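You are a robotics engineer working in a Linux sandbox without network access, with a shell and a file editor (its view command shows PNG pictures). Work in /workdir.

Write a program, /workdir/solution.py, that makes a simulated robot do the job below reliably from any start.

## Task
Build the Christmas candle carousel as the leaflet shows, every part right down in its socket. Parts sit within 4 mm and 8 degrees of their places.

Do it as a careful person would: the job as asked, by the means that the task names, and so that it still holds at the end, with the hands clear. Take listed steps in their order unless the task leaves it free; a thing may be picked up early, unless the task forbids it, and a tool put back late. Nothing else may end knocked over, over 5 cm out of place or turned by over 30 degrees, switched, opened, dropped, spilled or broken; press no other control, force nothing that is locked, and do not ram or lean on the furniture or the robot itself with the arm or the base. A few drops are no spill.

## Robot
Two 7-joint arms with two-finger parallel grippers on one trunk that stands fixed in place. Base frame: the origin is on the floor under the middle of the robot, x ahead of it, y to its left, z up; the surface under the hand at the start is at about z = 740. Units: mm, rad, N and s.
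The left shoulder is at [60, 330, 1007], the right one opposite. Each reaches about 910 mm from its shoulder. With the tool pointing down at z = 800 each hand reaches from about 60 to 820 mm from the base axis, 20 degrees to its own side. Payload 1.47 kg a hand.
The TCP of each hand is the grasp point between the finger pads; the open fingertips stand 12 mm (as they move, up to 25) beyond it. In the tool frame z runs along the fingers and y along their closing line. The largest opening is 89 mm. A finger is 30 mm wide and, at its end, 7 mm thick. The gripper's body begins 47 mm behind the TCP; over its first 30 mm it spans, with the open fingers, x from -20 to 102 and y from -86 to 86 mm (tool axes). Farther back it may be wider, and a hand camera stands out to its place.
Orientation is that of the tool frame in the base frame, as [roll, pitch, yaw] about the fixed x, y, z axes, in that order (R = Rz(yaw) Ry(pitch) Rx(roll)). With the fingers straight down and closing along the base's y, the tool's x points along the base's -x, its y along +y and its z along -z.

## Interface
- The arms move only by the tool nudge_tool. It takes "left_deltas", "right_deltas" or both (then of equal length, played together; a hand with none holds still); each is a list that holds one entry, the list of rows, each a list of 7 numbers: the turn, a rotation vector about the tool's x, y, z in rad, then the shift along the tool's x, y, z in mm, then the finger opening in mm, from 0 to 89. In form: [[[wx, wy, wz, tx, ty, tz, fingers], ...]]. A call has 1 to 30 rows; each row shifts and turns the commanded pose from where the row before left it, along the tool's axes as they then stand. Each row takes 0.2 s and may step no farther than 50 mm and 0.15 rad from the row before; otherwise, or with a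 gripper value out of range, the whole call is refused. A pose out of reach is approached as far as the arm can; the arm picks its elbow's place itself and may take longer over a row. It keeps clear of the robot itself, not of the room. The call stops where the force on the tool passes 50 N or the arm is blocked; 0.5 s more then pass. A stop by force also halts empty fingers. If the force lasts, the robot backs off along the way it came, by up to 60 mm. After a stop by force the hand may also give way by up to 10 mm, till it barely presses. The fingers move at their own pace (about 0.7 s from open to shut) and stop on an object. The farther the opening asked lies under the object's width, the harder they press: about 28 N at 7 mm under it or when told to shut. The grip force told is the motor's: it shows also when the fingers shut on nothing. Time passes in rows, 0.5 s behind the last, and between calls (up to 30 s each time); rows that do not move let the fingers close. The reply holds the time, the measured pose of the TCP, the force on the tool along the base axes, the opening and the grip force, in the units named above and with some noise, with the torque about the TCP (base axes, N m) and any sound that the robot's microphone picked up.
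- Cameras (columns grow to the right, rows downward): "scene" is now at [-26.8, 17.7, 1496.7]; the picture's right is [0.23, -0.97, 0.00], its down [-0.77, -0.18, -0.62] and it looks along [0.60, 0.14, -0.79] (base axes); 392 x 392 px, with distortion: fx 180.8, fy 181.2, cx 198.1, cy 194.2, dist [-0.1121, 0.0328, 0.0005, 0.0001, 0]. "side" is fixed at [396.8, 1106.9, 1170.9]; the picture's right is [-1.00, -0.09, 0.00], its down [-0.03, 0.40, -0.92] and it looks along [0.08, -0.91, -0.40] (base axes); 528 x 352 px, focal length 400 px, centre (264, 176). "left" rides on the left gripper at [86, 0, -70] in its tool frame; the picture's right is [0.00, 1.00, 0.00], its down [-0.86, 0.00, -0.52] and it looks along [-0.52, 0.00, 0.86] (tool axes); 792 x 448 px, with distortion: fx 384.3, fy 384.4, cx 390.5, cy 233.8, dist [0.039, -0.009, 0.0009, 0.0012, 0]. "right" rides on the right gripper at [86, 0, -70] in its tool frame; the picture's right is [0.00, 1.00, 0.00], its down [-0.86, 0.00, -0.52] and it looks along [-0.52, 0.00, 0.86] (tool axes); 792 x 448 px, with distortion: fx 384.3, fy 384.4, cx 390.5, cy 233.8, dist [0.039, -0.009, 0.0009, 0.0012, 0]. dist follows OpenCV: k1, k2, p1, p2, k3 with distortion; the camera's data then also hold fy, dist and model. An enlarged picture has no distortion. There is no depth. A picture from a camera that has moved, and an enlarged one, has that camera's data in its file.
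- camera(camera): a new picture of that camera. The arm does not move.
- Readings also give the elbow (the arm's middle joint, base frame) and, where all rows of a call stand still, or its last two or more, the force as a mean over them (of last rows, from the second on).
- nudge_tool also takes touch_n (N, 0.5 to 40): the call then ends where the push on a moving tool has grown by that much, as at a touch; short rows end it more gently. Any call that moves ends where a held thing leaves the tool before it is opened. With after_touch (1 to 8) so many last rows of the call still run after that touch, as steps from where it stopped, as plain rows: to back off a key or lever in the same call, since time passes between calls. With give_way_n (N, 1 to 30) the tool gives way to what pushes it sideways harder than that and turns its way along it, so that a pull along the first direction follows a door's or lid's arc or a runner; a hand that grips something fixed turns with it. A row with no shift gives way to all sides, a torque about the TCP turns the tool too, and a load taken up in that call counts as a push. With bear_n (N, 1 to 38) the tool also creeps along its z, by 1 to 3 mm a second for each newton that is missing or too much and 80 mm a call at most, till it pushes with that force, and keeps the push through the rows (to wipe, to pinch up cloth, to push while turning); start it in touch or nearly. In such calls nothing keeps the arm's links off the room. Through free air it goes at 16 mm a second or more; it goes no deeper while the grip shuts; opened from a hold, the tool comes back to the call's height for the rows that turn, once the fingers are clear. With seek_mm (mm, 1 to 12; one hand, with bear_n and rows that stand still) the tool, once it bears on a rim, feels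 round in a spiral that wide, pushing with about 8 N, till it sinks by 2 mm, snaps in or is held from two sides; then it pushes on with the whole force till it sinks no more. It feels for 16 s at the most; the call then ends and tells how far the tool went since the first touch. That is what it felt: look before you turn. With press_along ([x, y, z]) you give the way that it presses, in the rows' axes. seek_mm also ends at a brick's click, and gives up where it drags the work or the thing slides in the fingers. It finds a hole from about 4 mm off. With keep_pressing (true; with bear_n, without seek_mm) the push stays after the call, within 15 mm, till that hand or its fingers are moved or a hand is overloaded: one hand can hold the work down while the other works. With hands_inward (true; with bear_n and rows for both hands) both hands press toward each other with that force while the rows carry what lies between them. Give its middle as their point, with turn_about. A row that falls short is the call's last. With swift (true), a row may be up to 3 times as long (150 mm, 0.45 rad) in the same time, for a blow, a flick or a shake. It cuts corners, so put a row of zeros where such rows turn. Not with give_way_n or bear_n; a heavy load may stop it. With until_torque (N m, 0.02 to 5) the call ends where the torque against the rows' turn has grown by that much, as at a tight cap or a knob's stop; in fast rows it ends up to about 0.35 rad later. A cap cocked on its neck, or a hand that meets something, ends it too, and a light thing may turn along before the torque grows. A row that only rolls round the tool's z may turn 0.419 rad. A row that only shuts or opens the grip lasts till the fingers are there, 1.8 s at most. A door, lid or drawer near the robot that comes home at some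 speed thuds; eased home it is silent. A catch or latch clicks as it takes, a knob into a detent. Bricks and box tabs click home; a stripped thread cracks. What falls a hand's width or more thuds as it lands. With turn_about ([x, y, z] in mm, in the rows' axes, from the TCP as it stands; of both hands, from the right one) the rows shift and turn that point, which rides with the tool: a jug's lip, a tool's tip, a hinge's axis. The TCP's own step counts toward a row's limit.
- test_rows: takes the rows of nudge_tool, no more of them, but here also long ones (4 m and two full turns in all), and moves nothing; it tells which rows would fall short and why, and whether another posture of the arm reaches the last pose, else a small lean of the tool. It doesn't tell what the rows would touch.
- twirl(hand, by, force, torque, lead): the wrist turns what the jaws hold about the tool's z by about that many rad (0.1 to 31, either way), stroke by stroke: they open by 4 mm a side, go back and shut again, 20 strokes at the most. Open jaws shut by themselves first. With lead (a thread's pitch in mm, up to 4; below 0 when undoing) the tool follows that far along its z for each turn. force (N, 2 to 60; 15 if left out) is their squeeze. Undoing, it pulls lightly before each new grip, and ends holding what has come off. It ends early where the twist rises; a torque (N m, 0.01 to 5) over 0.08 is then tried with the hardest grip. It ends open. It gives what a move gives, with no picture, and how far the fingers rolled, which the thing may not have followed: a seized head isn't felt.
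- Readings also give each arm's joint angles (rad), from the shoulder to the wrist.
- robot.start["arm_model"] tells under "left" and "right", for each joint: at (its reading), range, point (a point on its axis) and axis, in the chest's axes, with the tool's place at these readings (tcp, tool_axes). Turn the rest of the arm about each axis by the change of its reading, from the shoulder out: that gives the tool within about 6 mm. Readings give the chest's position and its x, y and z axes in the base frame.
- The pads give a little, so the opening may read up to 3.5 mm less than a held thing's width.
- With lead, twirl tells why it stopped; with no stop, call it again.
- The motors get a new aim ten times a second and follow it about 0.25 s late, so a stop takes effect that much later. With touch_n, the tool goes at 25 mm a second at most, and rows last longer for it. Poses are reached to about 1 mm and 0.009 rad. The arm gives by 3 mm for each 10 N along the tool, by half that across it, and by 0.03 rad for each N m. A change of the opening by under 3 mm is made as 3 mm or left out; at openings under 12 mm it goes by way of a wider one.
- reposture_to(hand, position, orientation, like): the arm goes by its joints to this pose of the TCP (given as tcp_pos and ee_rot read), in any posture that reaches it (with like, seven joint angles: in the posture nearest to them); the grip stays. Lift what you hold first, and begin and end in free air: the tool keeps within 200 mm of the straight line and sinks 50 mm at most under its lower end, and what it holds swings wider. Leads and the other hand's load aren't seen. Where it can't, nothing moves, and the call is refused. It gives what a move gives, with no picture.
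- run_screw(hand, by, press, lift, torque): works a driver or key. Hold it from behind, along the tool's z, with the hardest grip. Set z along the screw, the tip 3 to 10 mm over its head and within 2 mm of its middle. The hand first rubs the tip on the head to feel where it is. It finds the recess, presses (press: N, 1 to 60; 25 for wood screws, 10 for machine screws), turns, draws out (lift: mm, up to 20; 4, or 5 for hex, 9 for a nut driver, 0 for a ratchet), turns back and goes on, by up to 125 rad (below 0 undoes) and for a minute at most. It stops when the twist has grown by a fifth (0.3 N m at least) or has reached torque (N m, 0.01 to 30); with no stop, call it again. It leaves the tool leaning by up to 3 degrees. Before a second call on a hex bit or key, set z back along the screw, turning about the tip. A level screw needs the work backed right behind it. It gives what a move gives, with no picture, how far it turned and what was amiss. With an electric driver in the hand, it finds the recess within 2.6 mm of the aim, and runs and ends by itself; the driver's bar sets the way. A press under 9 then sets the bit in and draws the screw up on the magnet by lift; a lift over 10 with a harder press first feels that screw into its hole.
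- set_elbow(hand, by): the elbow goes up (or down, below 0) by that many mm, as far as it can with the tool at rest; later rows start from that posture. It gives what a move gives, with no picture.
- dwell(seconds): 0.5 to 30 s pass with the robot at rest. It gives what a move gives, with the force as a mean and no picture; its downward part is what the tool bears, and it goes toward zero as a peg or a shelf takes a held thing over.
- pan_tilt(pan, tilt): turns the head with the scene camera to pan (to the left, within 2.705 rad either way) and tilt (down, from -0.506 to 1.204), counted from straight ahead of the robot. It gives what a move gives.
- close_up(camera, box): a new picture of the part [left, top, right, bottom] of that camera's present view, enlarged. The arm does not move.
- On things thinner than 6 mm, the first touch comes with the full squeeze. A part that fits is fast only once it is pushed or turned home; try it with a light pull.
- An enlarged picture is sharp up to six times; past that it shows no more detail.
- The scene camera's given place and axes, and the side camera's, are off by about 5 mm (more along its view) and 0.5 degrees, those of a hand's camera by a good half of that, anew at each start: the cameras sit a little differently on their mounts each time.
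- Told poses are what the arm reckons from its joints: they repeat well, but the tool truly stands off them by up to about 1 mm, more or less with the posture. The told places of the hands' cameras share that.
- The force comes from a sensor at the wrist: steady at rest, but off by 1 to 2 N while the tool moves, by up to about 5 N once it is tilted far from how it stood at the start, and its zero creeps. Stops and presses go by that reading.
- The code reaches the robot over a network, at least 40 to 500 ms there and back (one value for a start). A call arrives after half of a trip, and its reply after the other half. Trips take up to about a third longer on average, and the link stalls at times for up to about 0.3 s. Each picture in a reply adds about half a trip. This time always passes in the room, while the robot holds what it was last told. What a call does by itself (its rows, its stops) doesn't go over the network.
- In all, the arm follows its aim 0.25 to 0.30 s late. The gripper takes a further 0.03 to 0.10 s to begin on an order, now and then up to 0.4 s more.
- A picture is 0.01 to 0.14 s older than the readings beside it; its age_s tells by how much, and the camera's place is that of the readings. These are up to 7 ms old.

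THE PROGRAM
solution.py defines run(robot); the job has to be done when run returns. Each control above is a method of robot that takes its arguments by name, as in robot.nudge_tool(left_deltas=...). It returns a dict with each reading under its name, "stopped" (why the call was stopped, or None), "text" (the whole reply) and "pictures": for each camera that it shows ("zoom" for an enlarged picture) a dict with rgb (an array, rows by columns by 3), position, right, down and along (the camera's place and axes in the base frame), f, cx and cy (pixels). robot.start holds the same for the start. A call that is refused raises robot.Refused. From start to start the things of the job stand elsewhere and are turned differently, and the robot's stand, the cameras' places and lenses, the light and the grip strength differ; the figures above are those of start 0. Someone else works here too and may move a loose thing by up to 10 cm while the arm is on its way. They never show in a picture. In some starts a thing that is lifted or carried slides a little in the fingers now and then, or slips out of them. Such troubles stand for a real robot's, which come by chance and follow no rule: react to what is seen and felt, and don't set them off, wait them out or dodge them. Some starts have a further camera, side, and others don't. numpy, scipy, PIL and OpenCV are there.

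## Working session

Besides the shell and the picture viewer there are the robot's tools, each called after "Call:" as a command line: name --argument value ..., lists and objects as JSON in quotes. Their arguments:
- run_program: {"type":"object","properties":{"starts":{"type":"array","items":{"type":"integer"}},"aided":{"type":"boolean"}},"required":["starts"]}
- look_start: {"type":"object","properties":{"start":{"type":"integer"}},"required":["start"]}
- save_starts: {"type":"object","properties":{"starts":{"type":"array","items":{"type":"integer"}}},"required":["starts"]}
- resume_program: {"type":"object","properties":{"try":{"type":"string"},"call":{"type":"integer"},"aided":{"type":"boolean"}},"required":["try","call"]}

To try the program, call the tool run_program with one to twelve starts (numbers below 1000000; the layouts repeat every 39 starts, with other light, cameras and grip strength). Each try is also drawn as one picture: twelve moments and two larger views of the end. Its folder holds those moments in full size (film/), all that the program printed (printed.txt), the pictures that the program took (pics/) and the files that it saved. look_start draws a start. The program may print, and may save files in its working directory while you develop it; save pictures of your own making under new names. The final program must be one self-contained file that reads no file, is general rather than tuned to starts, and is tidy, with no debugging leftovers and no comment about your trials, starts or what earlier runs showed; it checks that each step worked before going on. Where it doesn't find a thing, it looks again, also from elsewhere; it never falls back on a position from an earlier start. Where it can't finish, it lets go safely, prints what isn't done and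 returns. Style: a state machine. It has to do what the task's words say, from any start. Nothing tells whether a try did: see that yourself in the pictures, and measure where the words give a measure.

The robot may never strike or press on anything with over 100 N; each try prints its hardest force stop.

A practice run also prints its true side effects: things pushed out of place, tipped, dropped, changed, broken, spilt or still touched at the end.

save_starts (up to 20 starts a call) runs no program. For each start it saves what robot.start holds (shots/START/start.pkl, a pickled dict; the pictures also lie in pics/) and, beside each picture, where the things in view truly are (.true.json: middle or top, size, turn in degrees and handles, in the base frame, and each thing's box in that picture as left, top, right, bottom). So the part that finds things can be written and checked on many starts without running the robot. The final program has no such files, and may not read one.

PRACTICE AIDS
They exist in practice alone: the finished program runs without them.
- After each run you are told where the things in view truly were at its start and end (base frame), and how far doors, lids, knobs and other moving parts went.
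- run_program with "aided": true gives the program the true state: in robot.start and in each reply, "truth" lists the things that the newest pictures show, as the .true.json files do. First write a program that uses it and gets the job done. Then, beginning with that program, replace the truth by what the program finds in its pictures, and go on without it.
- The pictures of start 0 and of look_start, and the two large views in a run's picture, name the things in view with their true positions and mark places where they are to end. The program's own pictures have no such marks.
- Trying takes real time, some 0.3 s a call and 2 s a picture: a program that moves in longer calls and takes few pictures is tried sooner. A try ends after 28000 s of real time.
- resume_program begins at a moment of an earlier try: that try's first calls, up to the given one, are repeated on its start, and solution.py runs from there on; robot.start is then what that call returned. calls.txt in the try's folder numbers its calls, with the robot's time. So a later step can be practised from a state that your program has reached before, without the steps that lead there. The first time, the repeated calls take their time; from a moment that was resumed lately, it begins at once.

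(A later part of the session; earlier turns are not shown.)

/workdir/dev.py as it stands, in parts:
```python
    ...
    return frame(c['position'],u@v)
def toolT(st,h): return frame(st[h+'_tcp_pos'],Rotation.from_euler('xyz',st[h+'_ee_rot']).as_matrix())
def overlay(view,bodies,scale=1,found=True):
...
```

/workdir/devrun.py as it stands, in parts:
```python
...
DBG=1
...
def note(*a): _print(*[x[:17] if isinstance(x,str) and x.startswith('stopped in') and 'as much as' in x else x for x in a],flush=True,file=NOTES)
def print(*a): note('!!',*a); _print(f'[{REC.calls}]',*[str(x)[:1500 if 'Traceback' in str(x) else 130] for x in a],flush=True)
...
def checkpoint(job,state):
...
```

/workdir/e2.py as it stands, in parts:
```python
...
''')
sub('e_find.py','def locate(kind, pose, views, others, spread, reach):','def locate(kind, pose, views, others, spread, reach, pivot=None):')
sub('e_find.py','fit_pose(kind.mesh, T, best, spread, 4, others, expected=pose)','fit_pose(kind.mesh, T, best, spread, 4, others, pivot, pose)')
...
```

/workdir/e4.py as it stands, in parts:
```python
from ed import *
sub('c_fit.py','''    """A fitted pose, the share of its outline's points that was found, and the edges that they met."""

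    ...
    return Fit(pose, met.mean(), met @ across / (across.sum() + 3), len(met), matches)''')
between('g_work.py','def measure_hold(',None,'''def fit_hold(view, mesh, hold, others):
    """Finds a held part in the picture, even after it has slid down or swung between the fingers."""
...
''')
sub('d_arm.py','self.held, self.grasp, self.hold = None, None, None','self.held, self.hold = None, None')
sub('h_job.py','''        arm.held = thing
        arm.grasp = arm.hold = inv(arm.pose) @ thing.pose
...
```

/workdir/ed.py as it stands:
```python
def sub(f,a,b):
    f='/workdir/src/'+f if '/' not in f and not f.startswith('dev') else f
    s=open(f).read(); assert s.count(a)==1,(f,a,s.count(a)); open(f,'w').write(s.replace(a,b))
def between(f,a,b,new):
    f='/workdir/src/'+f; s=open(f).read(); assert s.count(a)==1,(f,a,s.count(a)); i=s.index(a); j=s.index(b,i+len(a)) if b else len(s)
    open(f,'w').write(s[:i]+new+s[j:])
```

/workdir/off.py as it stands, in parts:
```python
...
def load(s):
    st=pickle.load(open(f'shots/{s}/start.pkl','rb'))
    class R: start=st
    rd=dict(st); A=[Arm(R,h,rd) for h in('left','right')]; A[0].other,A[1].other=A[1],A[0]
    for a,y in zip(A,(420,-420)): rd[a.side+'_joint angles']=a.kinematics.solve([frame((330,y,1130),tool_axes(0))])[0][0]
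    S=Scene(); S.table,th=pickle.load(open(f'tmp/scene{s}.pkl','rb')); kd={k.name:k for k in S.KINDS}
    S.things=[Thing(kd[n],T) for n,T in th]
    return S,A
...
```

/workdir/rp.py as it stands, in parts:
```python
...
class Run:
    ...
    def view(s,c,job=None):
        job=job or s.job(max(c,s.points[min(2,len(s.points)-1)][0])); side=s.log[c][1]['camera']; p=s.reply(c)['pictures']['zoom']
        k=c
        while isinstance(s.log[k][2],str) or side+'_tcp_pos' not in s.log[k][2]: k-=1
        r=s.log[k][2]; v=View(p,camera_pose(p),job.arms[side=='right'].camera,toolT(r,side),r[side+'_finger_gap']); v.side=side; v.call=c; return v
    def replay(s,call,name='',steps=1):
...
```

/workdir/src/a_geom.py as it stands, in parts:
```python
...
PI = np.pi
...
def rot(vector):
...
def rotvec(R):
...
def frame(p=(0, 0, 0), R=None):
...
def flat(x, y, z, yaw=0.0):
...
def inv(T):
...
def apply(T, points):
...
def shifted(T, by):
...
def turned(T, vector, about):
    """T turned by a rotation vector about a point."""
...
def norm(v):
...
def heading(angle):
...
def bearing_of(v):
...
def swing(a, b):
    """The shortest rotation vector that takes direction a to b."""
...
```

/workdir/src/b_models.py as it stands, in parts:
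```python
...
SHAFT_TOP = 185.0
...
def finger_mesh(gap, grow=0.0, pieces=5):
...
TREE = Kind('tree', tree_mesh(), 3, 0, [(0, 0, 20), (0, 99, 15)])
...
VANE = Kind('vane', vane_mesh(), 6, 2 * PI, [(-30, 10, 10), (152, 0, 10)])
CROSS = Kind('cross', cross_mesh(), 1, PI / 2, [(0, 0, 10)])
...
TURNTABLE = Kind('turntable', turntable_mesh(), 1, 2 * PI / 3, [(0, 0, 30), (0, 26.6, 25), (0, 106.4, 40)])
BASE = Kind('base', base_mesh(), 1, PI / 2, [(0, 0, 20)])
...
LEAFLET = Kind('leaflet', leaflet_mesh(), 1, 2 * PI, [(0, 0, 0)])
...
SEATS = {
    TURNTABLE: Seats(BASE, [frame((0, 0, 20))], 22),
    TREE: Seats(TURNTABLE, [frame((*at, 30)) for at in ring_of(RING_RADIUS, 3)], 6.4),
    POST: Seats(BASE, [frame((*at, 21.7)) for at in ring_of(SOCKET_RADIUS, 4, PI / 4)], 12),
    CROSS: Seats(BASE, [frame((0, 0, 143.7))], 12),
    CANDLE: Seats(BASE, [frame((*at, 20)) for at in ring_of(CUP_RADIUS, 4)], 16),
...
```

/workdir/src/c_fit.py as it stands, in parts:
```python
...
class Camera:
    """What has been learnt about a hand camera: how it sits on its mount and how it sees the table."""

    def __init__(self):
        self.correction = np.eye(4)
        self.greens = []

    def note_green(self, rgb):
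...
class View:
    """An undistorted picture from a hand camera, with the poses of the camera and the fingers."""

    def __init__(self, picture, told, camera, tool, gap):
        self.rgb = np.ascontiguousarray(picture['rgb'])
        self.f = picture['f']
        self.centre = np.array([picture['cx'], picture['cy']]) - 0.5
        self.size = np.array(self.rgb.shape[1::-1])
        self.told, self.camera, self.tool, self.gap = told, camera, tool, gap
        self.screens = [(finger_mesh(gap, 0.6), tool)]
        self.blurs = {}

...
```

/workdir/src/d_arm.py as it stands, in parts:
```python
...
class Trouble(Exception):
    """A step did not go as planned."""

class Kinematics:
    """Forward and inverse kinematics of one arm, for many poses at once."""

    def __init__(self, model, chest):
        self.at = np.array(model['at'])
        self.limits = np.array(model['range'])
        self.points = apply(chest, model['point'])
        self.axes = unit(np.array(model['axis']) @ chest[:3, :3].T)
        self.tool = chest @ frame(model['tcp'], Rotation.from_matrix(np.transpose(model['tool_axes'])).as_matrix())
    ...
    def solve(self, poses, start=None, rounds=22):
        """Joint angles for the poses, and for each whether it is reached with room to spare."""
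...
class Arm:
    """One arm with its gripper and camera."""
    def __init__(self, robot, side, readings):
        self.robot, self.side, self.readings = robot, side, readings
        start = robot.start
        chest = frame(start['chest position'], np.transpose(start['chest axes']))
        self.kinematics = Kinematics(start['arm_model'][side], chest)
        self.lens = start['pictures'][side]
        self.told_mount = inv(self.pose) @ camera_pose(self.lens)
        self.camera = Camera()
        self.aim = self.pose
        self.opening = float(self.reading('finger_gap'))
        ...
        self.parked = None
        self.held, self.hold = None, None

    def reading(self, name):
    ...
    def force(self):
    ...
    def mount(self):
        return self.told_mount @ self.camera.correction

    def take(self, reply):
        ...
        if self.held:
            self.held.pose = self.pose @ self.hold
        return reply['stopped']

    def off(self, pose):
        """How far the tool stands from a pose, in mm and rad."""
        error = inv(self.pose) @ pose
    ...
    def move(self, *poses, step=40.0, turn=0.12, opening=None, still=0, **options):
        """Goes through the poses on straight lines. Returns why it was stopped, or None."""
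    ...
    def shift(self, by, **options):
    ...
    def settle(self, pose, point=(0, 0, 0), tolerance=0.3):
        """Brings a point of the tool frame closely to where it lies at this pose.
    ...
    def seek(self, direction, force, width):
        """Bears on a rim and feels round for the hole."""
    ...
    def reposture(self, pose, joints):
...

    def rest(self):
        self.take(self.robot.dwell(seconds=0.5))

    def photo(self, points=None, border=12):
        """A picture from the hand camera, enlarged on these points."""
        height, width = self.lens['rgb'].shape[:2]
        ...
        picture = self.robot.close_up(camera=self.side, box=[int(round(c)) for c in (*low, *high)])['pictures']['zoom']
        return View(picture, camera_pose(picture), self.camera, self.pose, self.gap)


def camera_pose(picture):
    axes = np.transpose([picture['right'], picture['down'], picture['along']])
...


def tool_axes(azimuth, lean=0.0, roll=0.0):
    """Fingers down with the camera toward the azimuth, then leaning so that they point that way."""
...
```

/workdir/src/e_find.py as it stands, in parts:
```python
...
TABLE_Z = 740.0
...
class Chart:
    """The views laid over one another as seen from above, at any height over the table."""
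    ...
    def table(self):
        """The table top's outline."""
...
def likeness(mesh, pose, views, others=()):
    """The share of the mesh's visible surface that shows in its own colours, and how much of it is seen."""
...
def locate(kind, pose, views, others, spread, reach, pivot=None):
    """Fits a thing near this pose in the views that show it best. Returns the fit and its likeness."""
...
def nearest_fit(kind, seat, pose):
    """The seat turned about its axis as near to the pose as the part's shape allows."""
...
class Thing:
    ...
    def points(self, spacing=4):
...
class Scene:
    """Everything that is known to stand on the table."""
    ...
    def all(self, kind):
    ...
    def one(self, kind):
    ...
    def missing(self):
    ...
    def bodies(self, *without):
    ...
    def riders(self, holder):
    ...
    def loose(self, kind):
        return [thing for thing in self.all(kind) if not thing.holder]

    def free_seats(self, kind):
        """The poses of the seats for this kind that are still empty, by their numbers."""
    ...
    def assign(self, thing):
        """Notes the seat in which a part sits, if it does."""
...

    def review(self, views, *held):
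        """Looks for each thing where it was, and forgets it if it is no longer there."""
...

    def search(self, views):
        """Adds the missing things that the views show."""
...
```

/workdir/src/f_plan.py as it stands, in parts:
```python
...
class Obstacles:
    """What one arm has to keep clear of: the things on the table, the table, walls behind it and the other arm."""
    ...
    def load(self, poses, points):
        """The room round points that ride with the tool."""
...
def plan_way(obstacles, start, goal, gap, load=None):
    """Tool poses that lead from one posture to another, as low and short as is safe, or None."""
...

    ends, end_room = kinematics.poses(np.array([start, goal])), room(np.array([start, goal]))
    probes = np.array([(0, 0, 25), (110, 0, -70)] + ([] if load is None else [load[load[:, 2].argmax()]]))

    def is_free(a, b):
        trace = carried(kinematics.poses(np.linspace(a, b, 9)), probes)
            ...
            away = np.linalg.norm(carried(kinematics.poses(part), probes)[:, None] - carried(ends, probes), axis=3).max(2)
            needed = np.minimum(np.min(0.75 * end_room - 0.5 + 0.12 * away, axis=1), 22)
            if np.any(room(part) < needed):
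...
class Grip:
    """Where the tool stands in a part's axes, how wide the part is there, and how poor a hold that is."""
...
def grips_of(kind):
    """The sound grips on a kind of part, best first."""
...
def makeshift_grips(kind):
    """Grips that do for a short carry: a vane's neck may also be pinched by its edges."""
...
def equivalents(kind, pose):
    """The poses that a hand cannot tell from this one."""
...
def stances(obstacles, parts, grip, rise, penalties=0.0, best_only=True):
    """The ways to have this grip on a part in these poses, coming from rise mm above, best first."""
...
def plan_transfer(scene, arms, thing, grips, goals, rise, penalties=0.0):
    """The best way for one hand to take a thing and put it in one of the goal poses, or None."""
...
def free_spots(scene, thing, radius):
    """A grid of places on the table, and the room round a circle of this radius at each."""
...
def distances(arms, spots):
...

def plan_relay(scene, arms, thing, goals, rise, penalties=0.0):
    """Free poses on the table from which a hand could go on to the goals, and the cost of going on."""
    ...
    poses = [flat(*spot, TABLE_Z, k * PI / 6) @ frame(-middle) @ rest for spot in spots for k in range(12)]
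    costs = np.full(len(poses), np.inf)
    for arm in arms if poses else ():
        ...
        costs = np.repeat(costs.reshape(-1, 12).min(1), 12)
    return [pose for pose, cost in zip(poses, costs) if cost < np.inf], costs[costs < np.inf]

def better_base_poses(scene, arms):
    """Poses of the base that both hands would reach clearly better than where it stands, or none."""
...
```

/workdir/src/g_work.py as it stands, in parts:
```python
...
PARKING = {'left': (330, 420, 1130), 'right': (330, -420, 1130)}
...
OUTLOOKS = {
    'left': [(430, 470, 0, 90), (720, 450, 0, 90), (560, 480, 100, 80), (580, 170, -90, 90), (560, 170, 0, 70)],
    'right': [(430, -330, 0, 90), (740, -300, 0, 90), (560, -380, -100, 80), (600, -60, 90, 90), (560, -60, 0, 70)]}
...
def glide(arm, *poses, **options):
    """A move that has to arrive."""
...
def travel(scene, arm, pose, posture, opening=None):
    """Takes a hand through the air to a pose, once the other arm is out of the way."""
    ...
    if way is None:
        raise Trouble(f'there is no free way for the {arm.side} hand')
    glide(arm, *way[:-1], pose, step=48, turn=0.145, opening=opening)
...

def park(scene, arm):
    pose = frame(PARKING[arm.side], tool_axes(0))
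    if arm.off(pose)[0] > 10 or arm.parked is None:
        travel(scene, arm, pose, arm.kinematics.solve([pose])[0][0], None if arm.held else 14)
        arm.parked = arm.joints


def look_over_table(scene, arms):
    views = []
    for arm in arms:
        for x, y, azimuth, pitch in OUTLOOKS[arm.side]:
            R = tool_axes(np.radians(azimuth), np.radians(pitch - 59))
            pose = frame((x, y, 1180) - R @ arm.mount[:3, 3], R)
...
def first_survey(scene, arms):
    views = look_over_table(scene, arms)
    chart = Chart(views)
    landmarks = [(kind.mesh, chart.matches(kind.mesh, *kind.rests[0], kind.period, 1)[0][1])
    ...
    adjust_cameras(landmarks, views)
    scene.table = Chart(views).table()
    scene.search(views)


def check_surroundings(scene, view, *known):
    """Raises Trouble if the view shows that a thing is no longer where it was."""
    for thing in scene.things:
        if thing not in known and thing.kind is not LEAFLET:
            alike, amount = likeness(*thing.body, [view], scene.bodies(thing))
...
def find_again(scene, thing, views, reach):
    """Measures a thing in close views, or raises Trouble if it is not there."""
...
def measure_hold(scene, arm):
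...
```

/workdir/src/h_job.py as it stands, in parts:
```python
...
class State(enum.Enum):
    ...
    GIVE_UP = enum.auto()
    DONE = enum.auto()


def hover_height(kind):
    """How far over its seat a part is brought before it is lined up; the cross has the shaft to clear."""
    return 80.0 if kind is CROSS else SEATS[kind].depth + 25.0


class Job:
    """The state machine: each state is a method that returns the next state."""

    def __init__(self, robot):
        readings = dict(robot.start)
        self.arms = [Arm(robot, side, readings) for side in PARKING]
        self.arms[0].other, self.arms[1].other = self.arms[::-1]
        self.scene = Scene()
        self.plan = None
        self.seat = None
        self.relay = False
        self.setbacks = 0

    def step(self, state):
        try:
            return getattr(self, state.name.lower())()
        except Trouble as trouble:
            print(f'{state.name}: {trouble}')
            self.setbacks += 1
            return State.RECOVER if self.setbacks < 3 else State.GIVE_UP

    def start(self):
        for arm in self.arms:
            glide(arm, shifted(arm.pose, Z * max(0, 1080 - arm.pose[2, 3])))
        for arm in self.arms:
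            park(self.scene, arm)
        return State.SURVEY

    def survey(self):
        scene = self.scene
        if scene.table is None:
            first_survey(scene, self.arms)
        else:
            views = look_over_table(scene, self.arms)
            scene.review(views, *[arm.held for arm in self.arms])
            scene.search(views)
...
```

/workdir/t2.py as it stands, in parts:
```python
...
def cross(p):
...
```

```bash
cd /workdir
cat > e5.py <<'E'
from ed import *
sub('c_fit.py','''    def __init__(self, picture, told, camera, tool, gap):
''','''    def __init__(self, picture, camera, tool, gap, load=()):
''')
sub('c_fit.py','''        self.told, self.camera, self.tool, self.gap = told, camera, tool, gap
        self.screens = [(finger_mesh(gap, 0.6), tool)]
''','''        self.told, self.camera, self.tool, self.gap = tool @ camera.mount, camera, tool, gap
        self.screens = [(finger_mesh(gap, 1.2), tool), *load]
''')
sub('c_fit.py','''    def __init__(self):
        self.correction = np.eye(4)
''','''    def __init__(self, mount):
        self.mount, self.correction = mount, np.eye(4)
''')
sub('d_arm.py','''        self.told_mount = inv(self.pose) @ camera_pose(self.lens)
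        self.camera = Camera()
''','''        axes = Rotation.from_matrix(np.transpose([self.lens[name] for name in ('right', 'down', 'along')]))
        self.camera = Camera(inv(self.pose) @ frame(self.lens['position'], axes.as_matrix()))
''')
sub('d_arm.py','return self.told_mount @ self.camera.correction','return self.camera.mount @ self.camera.correction')
between('d_arm.py','def camera_pose(','def tool_axes(','')
sub('d_arm.py','return View(picture, camera_pose(picture), self.camera, self.pose, self.gap)','return View(picture, self.camera, self.pose, self.gap, load)')
sub('d_arm.py','''    def photo(self, points=None, border=12):
        """A picture from the hand camera, enlarged on these points."""''','''    def photo(self, points=None, border=12, load=()):
        """A picture from the hand camera, enlarged on these points; the load's bodies only hide things in it."""''')
sub('d_arm.py','''    def rest(self):
        self.take(self.robot.dwell(seconds=0.5))
''','''    def weight(self):
        self.move(still=4)
        return -self.reading('mean force')[2]
''')
sub('d_arm.py','self.held, self.hold = None, None','self.held, self.hold, self.width = None, None, 0.0')
sub('d_arm.py','''            self.held.pose = self.pose @ self.hold
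''','''            self.held.pose = self.pose @ self.hold
            if self.gap < self.width - 3.5:
                lost, self.held, self.aim = self.held, None, self.pose
                raise Trouble(f'the {lost.kind.name} has slipped from the {self.side} hand')
''')
sub('f_plan.py','''    ends, end_room = kinematics.poses(np.array([start, goal])), room(np.array([start, goal]))
''','''    ends, end_room = kinematics.poses(np.array([start, goal])), room(np.array([start, goal]))
    if end_room[1] < 0:
        return None
''')
between('g_work.py','def look_over_table(','    chart = Chart(views)','''def look_over_table(scene, arms, variant):
    """Views from high over the table; each variant looks from other places."""
    views = []
    aside = min(variant, 1) * 70 * heading(2.4 * variant)
    for arm in arms:
        for x, y, azimuth, pitch in OUTLOOKS[arm.side]:
            R = tool_axes(np.radians(azimuth) + 0.6 * np.sin(2 * variant), np.radians(pitch - 59))
            pose = frame((x, y, 1180) + aside - R @ arm.mount[:3, 3], R)
            postures, reached = arm.kinematics.solve([pose])
            try:
                if reached[0]:
                    travel(scene, arm, pose, postures[0], None if arm.held else 14)
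                    views.append(arm.photo(load=[arm.held.body] if arm.held else []))
                    arm.camera.note_green(views[-1].rgb)
            except NoWay:
                continue
    return views


def first_survey(scene, views):
''')
sub('g_work.py','''    scene.table = Chart(views).table()
    scene.search(views)
''','''    scene.table = Chart(views).table()
''')
sub('g_work.py','def first_survey(scene, views):\n','def calibrate(scene, views):\n    """Corrects the cameras by the large things in the first views, and finds the table."""\n')
sub('g_work.py',"raise Trouble(f'there is no free way","raise NoWay(f'there is no free way")
sub('d_arm.py','''class Kinematics:''','''class NoWay(Trouble):
    """A hand cannot be taken safely to a pose."""


class Kinematics:''')
sub('g_work.py','if thing not in known and thing.kind is not LEAFLET:','if thing not in known and not thing.holder and thing.kind is not LEAFLET:')
between('e_find.py','    def review(self','    def search(self','''    def rack_of(self, thing):
        """The rack in which a part stands, if it does."""
        return next((rack for rack in self.things for kind, slot in rack.kind.slots
                     if kind is thing.kind and norm((rack.pose @ slot - thing.pose)[:3, 3]) < 10), None)

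    def review(self, views, *held):
        """Looks for each thing where it was, and forgets it if it is no longer there."""
        for thing in sorted(self.things, key=lambda thing: self.KINDS.index(thing.kind)):
            others = self.bodies(thing)
            if thing in self.things and thing not in held and likeness(*thing.body, views, others)[1] > 0.1:
                fit, alike = locate(thing.kind, thing.pose, views, others, thing.spread, 5, thing.pivot)
                (fit.share < 0.7 or alike < 0.7) and note('   review', thing, (fit.pose - thing.pose)[:3, 3].round(1), round(fit.share, 2), round(alike, 2))  # DBG
                if fit.share > 0.5 and alike > 0.6:
                    self.move(thing, fit.pose)
                    if thing.seat is None or thing.kind is not TREE:
                        self.assign(thing)
                elif thing.seat is None or fit.share + alike < 0.7:
                    gone = [thing, *self.riders(thing)]
                    self.things = [other for other in self.things if other not in gone]

''')
between('h_job.py','def hover_height(',None,'''def hover_height(kind):
    """How far over its seat a part is brought before it is lined up; the cross has the shaft to clear."""
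    return 80.0 if kind is CROSS else SEATS[kind].depth + 25.0


class Job:
    """The state machine: each state is a method that returns the next state."""

    PATIENCE = 9

    def __init__(self, robot):
        readings = dict(robot.start)
        self.refused = robot.Refused
        self.arms = [Arm(robot, side, readings) for side in PARKING]
        self.arms[0].other, self.arms[1].other = self.arms[::-1]
        self.scene = Scene()
        self.plan = None
        self.relay = False
        self.seat = None
        self.built = 0
        self.setbacks = 0
        self.carries = 0

    def step(self, state):
        try:
            return getattr(self, state.name.lower())()
        except (Trouble, self.refused) as trouble:
            print(f'{state.name}: {trouble}')
            self.setbacks += 1
            if state is State.GIVE_UP:
                return State.REPORT
            return State.RECOVER if self.setbacks < self.PATIENCE else State.GIVE_UP

    def start(self):
        for arm in self.arms:
            glide(arm, shifted(arm.pose, Z * max(0, 1080 - arm.pose[2, 3])))
        for arm in self.arms:
            park(self.scene, arm)
        return State.SURVEY

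    def look_again(self):
        scene = self.scene
        views = look_over_table(scene, self.arms, max(0, self.setbacks - 1))
        if len(views) < 4:
            raise Trouble('the table cannot be looked over')
        if scene.table is None:
            calibrate(scene, views)
        scene.review(views, *[arm.held for arm in self.arms])
        scene.search(views)
        note('   scene', *[f'{t}{"*" if t.holder else ""};' for t in scene.things])  # DBG

    def survey(self):
        self.look_again()
        lacking = [kind.name for kind in self.scene.missing() if kind is BASE or kind in SEATS]
        if BASE.name in lacking or lacking and self.setbacks < 2:
            raise Trouble(f'not found: {", ".join(lacking)}')
        if any(arm.held for arm in self.arms):
            return State.SET_DOWN if self.relay or self.carries > 1 else State.CARRY
        return State.CHOOSE

    def goals(self, kind):
        """The poses to which a part of this kind may go next, and the number of each one's seat."""
        seats = self.scene.free_seats(kind)
        if not seats:
            raise Trouble(f'there is no seat for a {kind.name}')
        if kind is not VANE:
            shoulders = np.array([arm.kinematics.shoulder for arm in self.arms])
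            k = max(seats, key=lambda k: np.linalg.norm(seats[k][:3, 3] - shoulders, axis=1).min())
            seats = {k: seats[k]}
        return zip(*[(pose, k) for k, seat in seats.items() for pose in equivalents(kind, seat)])

    def transfers(self, kind):
        """The moves that would bring the next step on, best first, each with whether it ends on the table."""
        scene, arms = self.scene, self.arms
        base = scene.one(BASE)
        if not scene.riders(base):
            for pose in better_base_poses(scene, arms)[:1]:
                yield plan_transfer(scene, arms, base, grips_of(BASE), equivalents(BASE, pose), 30), True
        goals, _ = self.goals(kind)
        for thing in scene.loose(kind):
            yield plan_transfer(scene, arms, thing, grips_of(kind), goals, hover_height(kind)), False
        for thing in scene.loose(kind):
            poses, costs = plan_relay(scene, arms, thing, goals, hover_height(kind))
            if poses:
                yield plan_transfer(scene, arms, thing, makeshift_grips(kind), poses, 30, costs), True

    def choose(self):
        wanting = self.scene.wanting()
        built = sum(kind.count - wanting.get(kind, 0) for kind in SEATS)
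        if built > self.built:
            self.built, self.setbacks = built, 0
        if not wanting:
            return State.INSPECT
        kind = next(iter(wanting))
        for self.plan, self.relay in self.transfers(kind):
            if self.plan:
                return State.PICK
        raise Trouble(f'no hand can take a {kind.name} to its seat')

    def pick(self):
        scene, plan = self.scene, self.plan
        arm, thing, grip = plan.arm, plan.thing, plan.grip
        note('   plan', thing, arm.side, 'relay' * self.relay, 'lean', round(np.degrees(np.arctan2(grip.pose[2, 0], -grip.pose[2, 2]))), 'cost', round(plan.cost, 1))  # DBG
        if thing.kind.period == 0:
            thing.pose = plan.pick.part
        travel(scene, arm, shifted(plan.pick.tool, Z * plan.pick.rise), plan.pick.above, grip.opening)
        view = arm.photo()
        find_again(scene, thing, [view], 8)
        check_surroundings(scene, view, thing)
        tool = nearest_fit(thing.kind, thing.pose, plan.pick.part) @ grip.pose
        arm.settle(shifted(tool, Z * (plan.pick.rise - 6)), tolerance=0.5)
        stopped = arm.shift(Z * (tool - arm.pose)[2, 3], step=5, touch_n=6)
        note('   down', (arm.pose - tool)[:3, 3].round(2), arm.force, stopped)  # DBG
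        if stopped and arm.off(tool)[0] > 2.5:
            raise Trouble(f'the fingers met something over the {thing}')
        rack, empty = scene.rack_of(thing), arm.weight()
        arm.grip(max(0.0, grip.width - 8), still=3)
        note('   grip', arm.gap, round(grip.width, 1), arm.reading('grasp_force'), arm.force)  # DBG
        if not -4 < arm.gap - grip.width < 2.5:
            raise Trouble(f'the fingers did not shut on the {thing}')
        error = inv(arm.pose) @ tool
        centred = frame(error[:3, 3] * [1, 0, 1], rot(Y * rotvec(error[:3, :3])))
        arm.held, arm.hold, arm.width = thing, centred @ inv(tool) @ thing.pose, arm.gap
        lifted = shifted(arm.aim, Z * plan.pick.rise)
        if rack:
            draw_from_rack(arm, rack, empty)
        glide(arm, lifted, step=8)
        note('   lifted', arm.gap, arm.force, round(-empty - arm.force[2], 1))  # DBG
        measure_hold(scene, arm)
        self.carries = 0
        return State.SET_DOWN if self.relay else State.CARRY

    def places(self, poses, rise):
        """The ways to bring the held part to these poses as it sits in the fingers, best first."""
        arm, grip = self.plan.arm, self.plan.grip
        return stances(Obstacles(self.scene, arm, arm.held), poses, Grip(inv(arm.hold), grip.width, grip.opening, 0), rise)

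    def carry(self):
        arm = self.plan.arm
        self.carries += 1
        goals, numbers = self.goals(arm.held.kind)
        for place in self.places(goals, hover_height(arm.held.kind))[:1]:
            self.plan.place, self.seat = place, numbers[place.index]
            travel(self.scene, arm, shifted(place.tool, Z * place.rise), place.above)
            return State.INSERT
        self.setbacks += 1
        return State.SET_DOWN

    def insert(self):
        scene, arm = self.scene, self.plan.arm
        thing, seats = arm.held, SEATS[arm.held.kind]
        holder = scene.one(seats.holder)
        measure_hold(scene, arm)
        view = arm.photo()
        find_again(scene, holder, [view], 8)
        check_surroundings(scene, view, thing, holder)
        if thing.kind is CROSS:
            thread_cross(scene, arm)
        enter(scene, arm, holder, seats.poses[self.seat], seats.depth)
        return State.RELEASE

    def set_down(self):
        scene, plan = self.scene, self.plan
        arm, thing = plan.arm, plan.thing
        planned = [nearest_fit(thing.kind, plan.place.part, plan.place.tool @ arm.hold)] if self.relay else []
        as_held = frame((0, 0, -np.min(thing.kind.mesh.V @ thing.pose[2, :3])), thing.pose[:3, :3])
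        options = (self.places(poses, 30) for poses in (planned, table_poses(scene, self.arms, thing, as_held)) if poses)
        place = next((found[0] for found in options if found), None)
        if place is None:
            raise Trouble(f'there is no place to set the {thing.kind.name} down')
        self.relay, plan.place = True, place
        travel(scene, arm, shifted(place.tool, Z * place.rise), place.above)
        glide(arm, shifted(place.tool, 10 * Z))
        stopped = arm.move(shifted(place.tool, -5 * Z), step=2, touch_n=3)
        note('   down', (arm.pose - place.tool)[:3, 3].round(2), arm.force, stopped)  # DBG
        return State.RELEASE

    def release(self):
        scene, plan = self.scene, self.plan
        arm, thing = plan.arm, plan.thing
        arm.held = None
        arm.grip(plan.grip.opening)
        glide(arm, shifted(arm.aim, Z * max(plan.place.rise, 35)), step=10)
        view = arm.photo()
        if self.relay:
            find_again(scene, thing, [view], 8)
            return State.CHOOSE
        thing.holder = scene.one(SEATS[thing.kind].holder)
        thing.pose = nearest_fit(thing.kind, thing.holder.pose @ SEATS[thing.kind].poses[self.seat], thing.pose)
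        find_again(scene, thing.holder, [view], 6)
        find_again(scene, thing, [view], 6)
        scene.assign(thing)
        seat = scene.one(SEATS[thing.kind].holder).pose @ SEATS[thing.kind].poses[self.seat]  # DBG
        error = inv(nearest_fit(thing.kind, seat, thing.pose)) @ thing.pose  # DBG
        note('   seated', thing.kind.name, thing.seat, error[:3, 3].round(2), np.degrees(rotvec(error[:3, :3])).round(1))  # DBG
        if thing.seat is None:
            raise Trouble(f'the {thing} does not sit right')
        return State.CHOOSE

    def recover(self):
        """Frees the hand that was at work, keeping a part that it holds, before everything is looked at anew."""
        for arm in self.arms:
            if arm.pose[2, 3] < 1040:
                arm.aim = arm.pose
                if not arm.held:
                    arm.grip(max(arm.gap, self.plan.grip.opening if self.plan else 0))
                arm.shift(45 * Z, step=8, touch_n=10)
        return State.SURVEY

    def inspect(self):
        self.look_again()
        if self.scene.wanting():
            self.setbacks += 1
            return State.CHOOSE if self.setbacks < self.PATIENCE and self.scene.one(BASE) else State.GIVE_UP
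        for arm in self.arms:
            park(self.scene, arm)
        return State.REPORT

    def give_up(self):
        if any(arm.held for arm in self.arms):
            self.relay = False
            self.set_down()
            self.plan.arm.held = None
        self.recover()
        for arm in self.arms:
            park(self.scene, arm)
        return State.REPORT

    def report(self):
        wanting = ', '.join(f'{count} x {kind.name}' for kind, count in self.scene.wanting().items())
        print(f'Not done, still to be built in: {wanting}' if wanting else 'The carousel is built.')
        return State.DONE


def run(robot):
    job, state = Job(robot), State.START
    while state is not State.DONE:
        checkpoint(job, state)  # DBG
        state = job.step(state)
''')
sub('h_job.py','    DONE = enum.auto()','    REPORT = enum.auto()\n    DONE = enum.auto()')
sub('e_find.py','''    def free_seats(self, kind):''','''    def wanting(self):
        """How many parts of each kind are still to be built in, in the leaflet's order."""
        counts = {kind: kind.count - sum(thing.seat is not None for thing in self.all(kind)) for kind in SEATS}
        return {kind: count for kind, count in counts.items() if count}

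    def free_seats(self, kind):''')
sub('e_find.py','if not thing.holder]','if thing.seat is None]')
between('f_plan.py','def plan_relay(','    costs = np.full(','''def table_poses(scene, arms, thing, rest):
    """Free poses just over the table for a thing that rests so, twelve turns at each place."""
    middle = apply(rest, thing.kind.mesh.middle) * [1, 1, 0]
    grid, room = free_spots(scene, thing, np.linalg.norm((apply(rest, thing.kind.mesh.V) - middle)[:, :2], axis=1).max())
    far = distances(arms, grid)
    merit = np.minimum(room, 45) - 0.25 * sum(np.maximum(0, d - 560) + np.maximum(0, 420 - d) for d in far)
    merit[room < 8] = -np.inf
    spots = []
    while len(spots) < 6 and merit.max() > -np.inf:
        spots.append(grid[merit.argmax()])
        merit[np.linalg.norm(grid - spots[-1], axis=1) < 90] = -np.inf
    return [flat(*spot, TABLE_Z, k * PI / 6) @ frame(-middle) @ rest for spot in spots for k in range(12)]


def plan_relay(scene, arms, thing, goals, rise, penalties=0.0):
    """Free poses on the table from which a hand could go on to the goals, and the cost of going on."""
    kind = thing.kind
    rest = kind.rests[0][0]
    poses = table_poses(scene, arms, thing, rest)
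''')
sub('f_plan.py','return [pose for pose, cost in zip(poses, costs) if cost < np.inf]','return [shifted(pose, 2 * Z) for pose, cost in zip(poses, costs) if cost < np.inf]')
open('src/g_work.py','a').write('''

# ---------------------------------------------------------------- drawing parts out and fitting them in

def draw_from_rack(arm, rack, empty):
    """Leans the part toward the rack's middle as it is drawn, or the rack may jam on it and come along."""
    start, foot = arm.aim, arm.held.pose[:3, 3]
    offset = apply(inv(rack.pose), foot)
    inward = rack.pose[:3, :3] @ (-np.sign(offset) * (np.abs(offset) > 8) * [1, 1, 0])
    pivot = np.r_[foot[:2], TABLE_Z + 14]
    for lean in (0.02, 0.04, 0.06, 0.0):
        leaning = turned(start, lean * np.cross(Z, inward), pivot)
        glide(arm, leaning, shifted(leaning, 19 * Z), step=3)
        weight = arm.weight() - empty
        note('   drawn', lean, round(weight, 2))  # DBG
        if weight < 0.5:
            return
        arm.move(leaning, start, step=3, touch_n=4)
    arm.held = None
    raise Trouble(f'the {rack.kind.name} comes along')


def line_up(scene, arm, holder, seat, depth, by_sight):
    """Brings the held part's tip just over the mouth of a seat, given in the holder's axes."""
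    thing = arm.held
    tip, tolerance = (-depth * Z, 0.3) if thing.kind is VANE else (0 * Z, 0.4)
    over = seat @ frame((depth + 3) * Z)
    for _ in range(3):
        arm.settle(nearest_fit(thing.kind, holder.pose @ over, thing.pose) @ inv(arm.hold), apply(arm.hold, tip), tolerance)
        if not by_sight:
            return
        find_again(scene, holder, [arm.photo(holder.points())], 1.5)
        miss = apply(inv(holder.pose @ over) @ thing.pose, tip) - tip
        note('   miss', miss.round(2))  # DBG
        if norm(miss[:2]) < 1.5 * tolerance:
            return


def enter(scene, arm, holder, seat, depth, bottom=True):
    """Lowers the held part into a seat, down to its bottom if it has one; on the rim it feels for the hole."""
    thing = arm.held

    def height():
        return (inv(holder.pose @ seat) @ thing.pose)[2, 3]

    for attempt in range(3):
        line_up(scene, arm, holder, seat, depth, bottom)
        axis = (holder.pose @ seat)[:3, 2]
        stopped = arm.shift(-axis * (height() + 4 * bottom), step=1.5, touch_n=4)
        note('   in', attempt, (inv(holder.pose @ seat) @ thing.pose)[:3, 3].round(2), arm.force, stopped)  # DBG
        if height() > 1.5:
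            stopped = arm.shift(-axis * (height() + 6 * bottom), step=1.2, touch_n=9)
            note('   press', (inv(holder.pose @ seat) @ thing.pose)[:3, 3].round(2), arm.force, stopped)  # DBG
        if height() > 3 and bottom:
            arm.photo()  # DBG
            stopped = arm.seek(-axis, 10, 4)
            note('   seek', (inv(holder.pose @ seat) @ thing.pose)[:3, 3].round(2), arm.force, stopped)  # DBG
        if height() < 3:
            return
        arm.shift(axis * (depth + 20 - height()), step=5)
        measure_hold(scene, arm)
        find_again(scene, holder, [arm.photo()], 8)
    raise Trouble(f'the {thing.kind.name} does not find its seat')


def thread_cross(scene, arm):
    """Threads the cross on the shaft, which leans in its bearing, and brings it over the posts."""
    base, turntable, seats = scene.one(BASE), scene.one(TURNTABLE), SEATS[CROSS]
    hover, views = arm.aim, []
    for side in (-30, 30):
        glide(arm, hover @ frame(side * Y))
        views.append(arm.photo())
    find_again(scene, turntable, views, 8)
    square_with_base = bearing_of((inv(turntable.pose) @ base.pose)[:3, 0])
    enter(scene, arm, turntable, flat(0, 0, SHAFT_TOP - 15, square_with_base), 15, bottom=False)
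    over = nearest_fit(CROSS, base.pose @ seats.poses[0] @ frame((seats.depth + 8) * Z), arm.held.pose)
    stopped = arm.move(over @ inv(arm.hold), step=4, touch_n=6)
    note('   centre', arm.force, stopped)  # DBG
    scene.move(turntable, turned(turntable.pose, swing(turntable.pose[:3, 2], Z), turntable.pose[:3, 3]))
''')
sub('/workdir/rp.py',"v=View(p,camera_pose(p),job.arms[side=='right'].camera,","v=View(p,job.arms[side=='right'].camera,")
E
python e5.py && python build.py dev && python - <<'E'
import sys; sys.path.insert(0,'/workdir')
from rp import *
R=Run('017_start31')
print([k for k in R.log[255][2] if 'mean' in k])
E
```

```text
2045 lines
['left_mean force', 'right_mean force']
```

```bash
cd /workdir && cat t17.py; cat > t17.py <<'E'
from dev import *
for s in range(39):
    st=pickle.load(open(f'shots/{s}/start.pkl','rb'))
    class Rb: start=st; Refused=KeyError
    j=Job(Rb); out=[]
    def put(arm,q):
        T=arm.kinematics.poses(q[None])[0]; r=arm.readings
        r[arm.side+'_joint angles']=q; r[arm.side+'_tcp_pos']=T[:3,3]; r[arm.side+'_ee_rot']=Rotation.from_matrix(T[:3,:3]).as_euler('xyz')
    for arm in j.arms:
        q,ok=arm.kinematics.solve([shifted(arm.pose,Z*max(0,1080-arm.pose[2,3]))],[arm.joints]); put(arm,q[0])
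    for arm in j.arms:
        q=arm.kinematics.solve([frame(PARKING[arm.side],tool_axes(0))])[0][0]
        ob=Obstacles(j.scene,arm,None); w=plan_way(ob,arm.joints,q,89)
        if w is None: print(s,arm.side,arm.joints,q,arm.pose[:3,3],arm.other.pose[:3,3],ob.room(np.linspace(arm.joints,q,9)))
        put(arm,q); arm.parked=q
E
python t17.py
```

```text
from dev import *
import time
for s in range(39):
    st=pickle.load(open(f'shots/{s}/start.pkl','rb'))
    class R: start=st
    J=Job(R); out=[]
    for a in J.arms:
        q,ok=a.kinematics.solve([shifted(a.pose,Z*max(0,1080-a.pose[2,3]))],a.joints[None]); a.readings[a.side+'_joint angles']=q[0]
    for a in J.arms:
        T=frame(PARKING[a.side],tool_axes(0)); q=a.kinematics.solve([T])[0][0]
        w=plan_way(Obstacles(J.scene,a),a.joints,q,89); out.append(w and len(w)); a.readings[a.side+'_joint angles']=q; a.parked=q
    if s<2:
      for a in J.arms:
        for x,y,az,p in OUTLOOKS[a.side]:
            R_=tool_axes(np.radians(az),np.radians(p-59)); T=frame((x,y,1180)-R_@a.mount[:3,3],R_); q=a.kinematics.solve([T])[0][0]
            w=plan_way(Obstacles(J.scene,a),a.joints,q,14); out.append(w and len(w)); a.readings[a.side+'_joint angles']=q
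    print(s,out,end='; ')
14 right [ 2.64 -1.6  -0.55  1.5  -1.74  2.59 -2.25] [-0.32 -0.62  0.    2.12  0.    1.64 -0.32] [ 559.3 -288.6 1080. ] [ 330.  420. 1130.] [-70.33 -51.56 -33.46 -16.34  -0.44  13.97  26.7   37.58  46.46]
36 left [ 2.49 -1.62 -0.54  1.56 -1.68  2.6  -2.32] [-0.32 -0.62  0.    2.12 -0.    1.64 -0.32] [ 545.1  347.2 1080. ] [ 438.6 -147.9 1080. ] [-72.59 -53.49 -35.05 -17.57  -1.34  13.39  26.39  37.49  46.53]
```

```bash
cd /workdir && cat > e6.py <<'E'
from ed import *
sub('f_plan.py','np.min(0.75 * end_room - 0.5 + 0.12 * away, axis=1)','np.min(np.minimum(0.75 * end_room, end_room) - 0.5 + 0.12 * away, axis=1)')
between('g_work.py','def park(','def look_over_table(','''def park(scene, arm):
    """Takes an arm out of the other's way, and leaves it with its elbow up."""
    pose = frame(PARKING[arm.side], tool_axes(0))
    posture = arm.kinematics.solve([pose])[0][0]
    if arm.pose[2, 3] > 1050 and np.abs(arm.joints - posture)[:6].max() > 1.9:
        arm.reposture(pose, posture)
    if arm.off(pose)[0] > 10 or arm.parked is None:
        travel(scene, arm, pose, posture, None if arm.held else 14)
        arm.parked = arm.joints


''')
E
python e6.py; python t17.py; python - <<'E'
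import pickle,numpy as np
np.set_printoptions(precision=1,suppress=True,linewidth=200)
q=np.array([-0.32,-0.62,0,2.12,0,1.64])
for s in range(39):
    st=pickle.load(open(f'/workdir/shots/{s}/start.pkl','rb'))
    for h in ('left','right'):
        d=np.abs(np.array(st[h+'_joint angles'][:6])-q).max()
        if d>1.3: print(s,h,np.array(st[h+'_joint angles']),st[h+'_tcp_pos'],st[h+'_elbow'])
E
python build.py dev
```

```text
2 right [ 1.3 -0.5 -1.1  2.1 -0.5  1.3 -2.8] [485.6, -335.0, 1004.9] [77.2, -455.0, 1277.0]
3 right [ 1.5 -0.3 -0.9  2.1 -0.2  1.3 -2.5] [440.0, -143.3, 1014.5] [94.0, -391.0, 1296.0]
4 right [ 1.5 -0.4 -0.9  2.  -0.3  1.4 -2.4] [432.5, -163.4, 1054.8] [92.9, -421.1, 1288.0]
6 left [ 1.3 -0.5 -1.   2.1 -0.4  1.3 -2.7] [466.9, 271.4, 1023.5] [75.0, 439.9, 1283.0]
7 right [ 1.5 -0.9 -0.9  2.2 -0.7  1.6 -2.4] [410.1, -281.7, 1033.5] [77.0, -539.2, 1218.1]
8 right [ 1.4 -0.4 -0.9  2.1 -0.3  1.4 -2.5] [434.3, -159.9, 1043.6] [90.0, -413.1, 1291.1]
10 right [ 1.4 -0.5 -0.8  2.1 -0.4  1.5 -2.4] [422.6, -188.5, 1066.6] [83.2, -445.2, 1281.0]
11 right [ 1.4 -0.6 -0.8  2.2 -0.4  1.4 -2.4] [411.6, -211.3, 1046.1] [73.1, -469.0, 1270.0]
12 right [ 1.4 -0.4 -0.9  2.2 -0.3  1.3 -2.4] [430.4, -171.3, 1009.8] [88.1, -425.1, 1287.9]
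14 right [ 2.  -0.7 -1.5  1.8 -0.7  1.4 -2.6] [559.3, -288.6, 995.1] [175.0, -474.0, 1240.9]
15 right [ 1.5 -0.4 -0.9  2.  -0.3  1.4 -2.4] [430.6, -170.8, 1054.4] [91.0, -428.8, 1285.8]
16 right [ 1.8 -0.7 -1.2  2.1 -0.7  1.4 -2.3] [481.3, -216.1, 997.1] [150.9, -485.9, 1243.9]
17 right [ 1.4 -0.5 -0.8  2.1 -0.4  1.4 -2.4] [423.3, -187.5, 1037.6] [82.2, -444.1, 1280.9]
18 right [ 1.5 -0.4 -0.9  2.2 -0.3  1.2 -2.5] [433.7, -160.7, 990.8] [91.9, -410.0, 1292.0]
19 right [ 1.4 -0.5 -0.9  2.2 -0.4  1.3 -2.4] [418.9, -196.9, 1018.9] [78.9, -455.1, 1275.9]
22 right [ 1.4 -0.5 -0.8  2.1 -0.4  1.4 -2.4] [422.8, -188.2, 1057.4] [83.0, -446.2, 1280.1]
24 right [ 1.4 -0.6 -0.8  2.  -0.4  1.6 -2.4] [407.7, -220.1, 1091.9] [71.9, -472.0, 1268.1]
25 right [ 1.1 -0.4 -0.4  2.1 -0.2  1.4 -2.4] [368.2, -132.7, 1074.9] [41.3, -405.7, 1294.1]
26 right [ 1.4 -0.5 -0.9  2.1 -0.4  1.4 -2.4] [427.1, -178.0, 1035.9] [85.0, -433.9, 1284.9]
27 right [ 1.4 -0.4 -1.2  2.1 -0.4  1.2 -2.8] [504.9, -310.4, 993.3] [98.0, -430.0, 1285.1]
29 left [ 1.1 -0.7 -0.6  2.2 -0.4  1.6 -2.5] [378.7, 265.5, 1075.7] [19.9, 486.0, 1257.0]
30 right [ 1.4 -0.6 -0.8  2.2 -0.4  1.4 -2.4] [408.1, -218.9, 1046.4] [68.0, -476.0, 1266.1]
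31 right [ 1.3 -0.7 -0.7  2.1 -0.5  1.6 -2.4] [384.9, -256.9, 1086.0] [48.0, -503.1, 1249.0]
33 right [ 1.4 -0.4 -0.9  2.1 -0.3  1.3 -2.4] [430.2, -170.1, 1024.4] [87.9, -424.9, 1287.9]
34 left [ 1.4 -0.5 -0.8  2.  -0.4  1.5 -2.4] [416.6, 201.7, 1090.4] [74.9, 449.8, 1278.9]
35 right [ 1.5 -0.4 -0.9  2.  -0.3  1.4 -2.4] [434.2, -160.6, 1061.1] [92.9, -417.1, 1289.9]
36 left [ 1.8 -0.8 -1.4  1.9 -0.8  1.5 -2.6] [545.1, 347.2, 996.7] [153.1, 514.0, 1222.1]
36 right [ 1.5 -0.4 -0.9  2.  -0.3  1.4 -2.4] [438.6, -147.9, 1061.4] [97.0, -402.9, 1293.1]
37 left [ 1.8 -0.5 -1.3  2.  -0.5  1.3 -2.4] [492.4, 205.8, 989.7] [144.9, 452.2, 1264.9]
37 right [ 1.5 -0.3 -0.9  2.  -0.3  1.3 -2.5] [438.7, -147.8, 1035.8] [93.0, -397.1, 1295.2]
2049 lines
```

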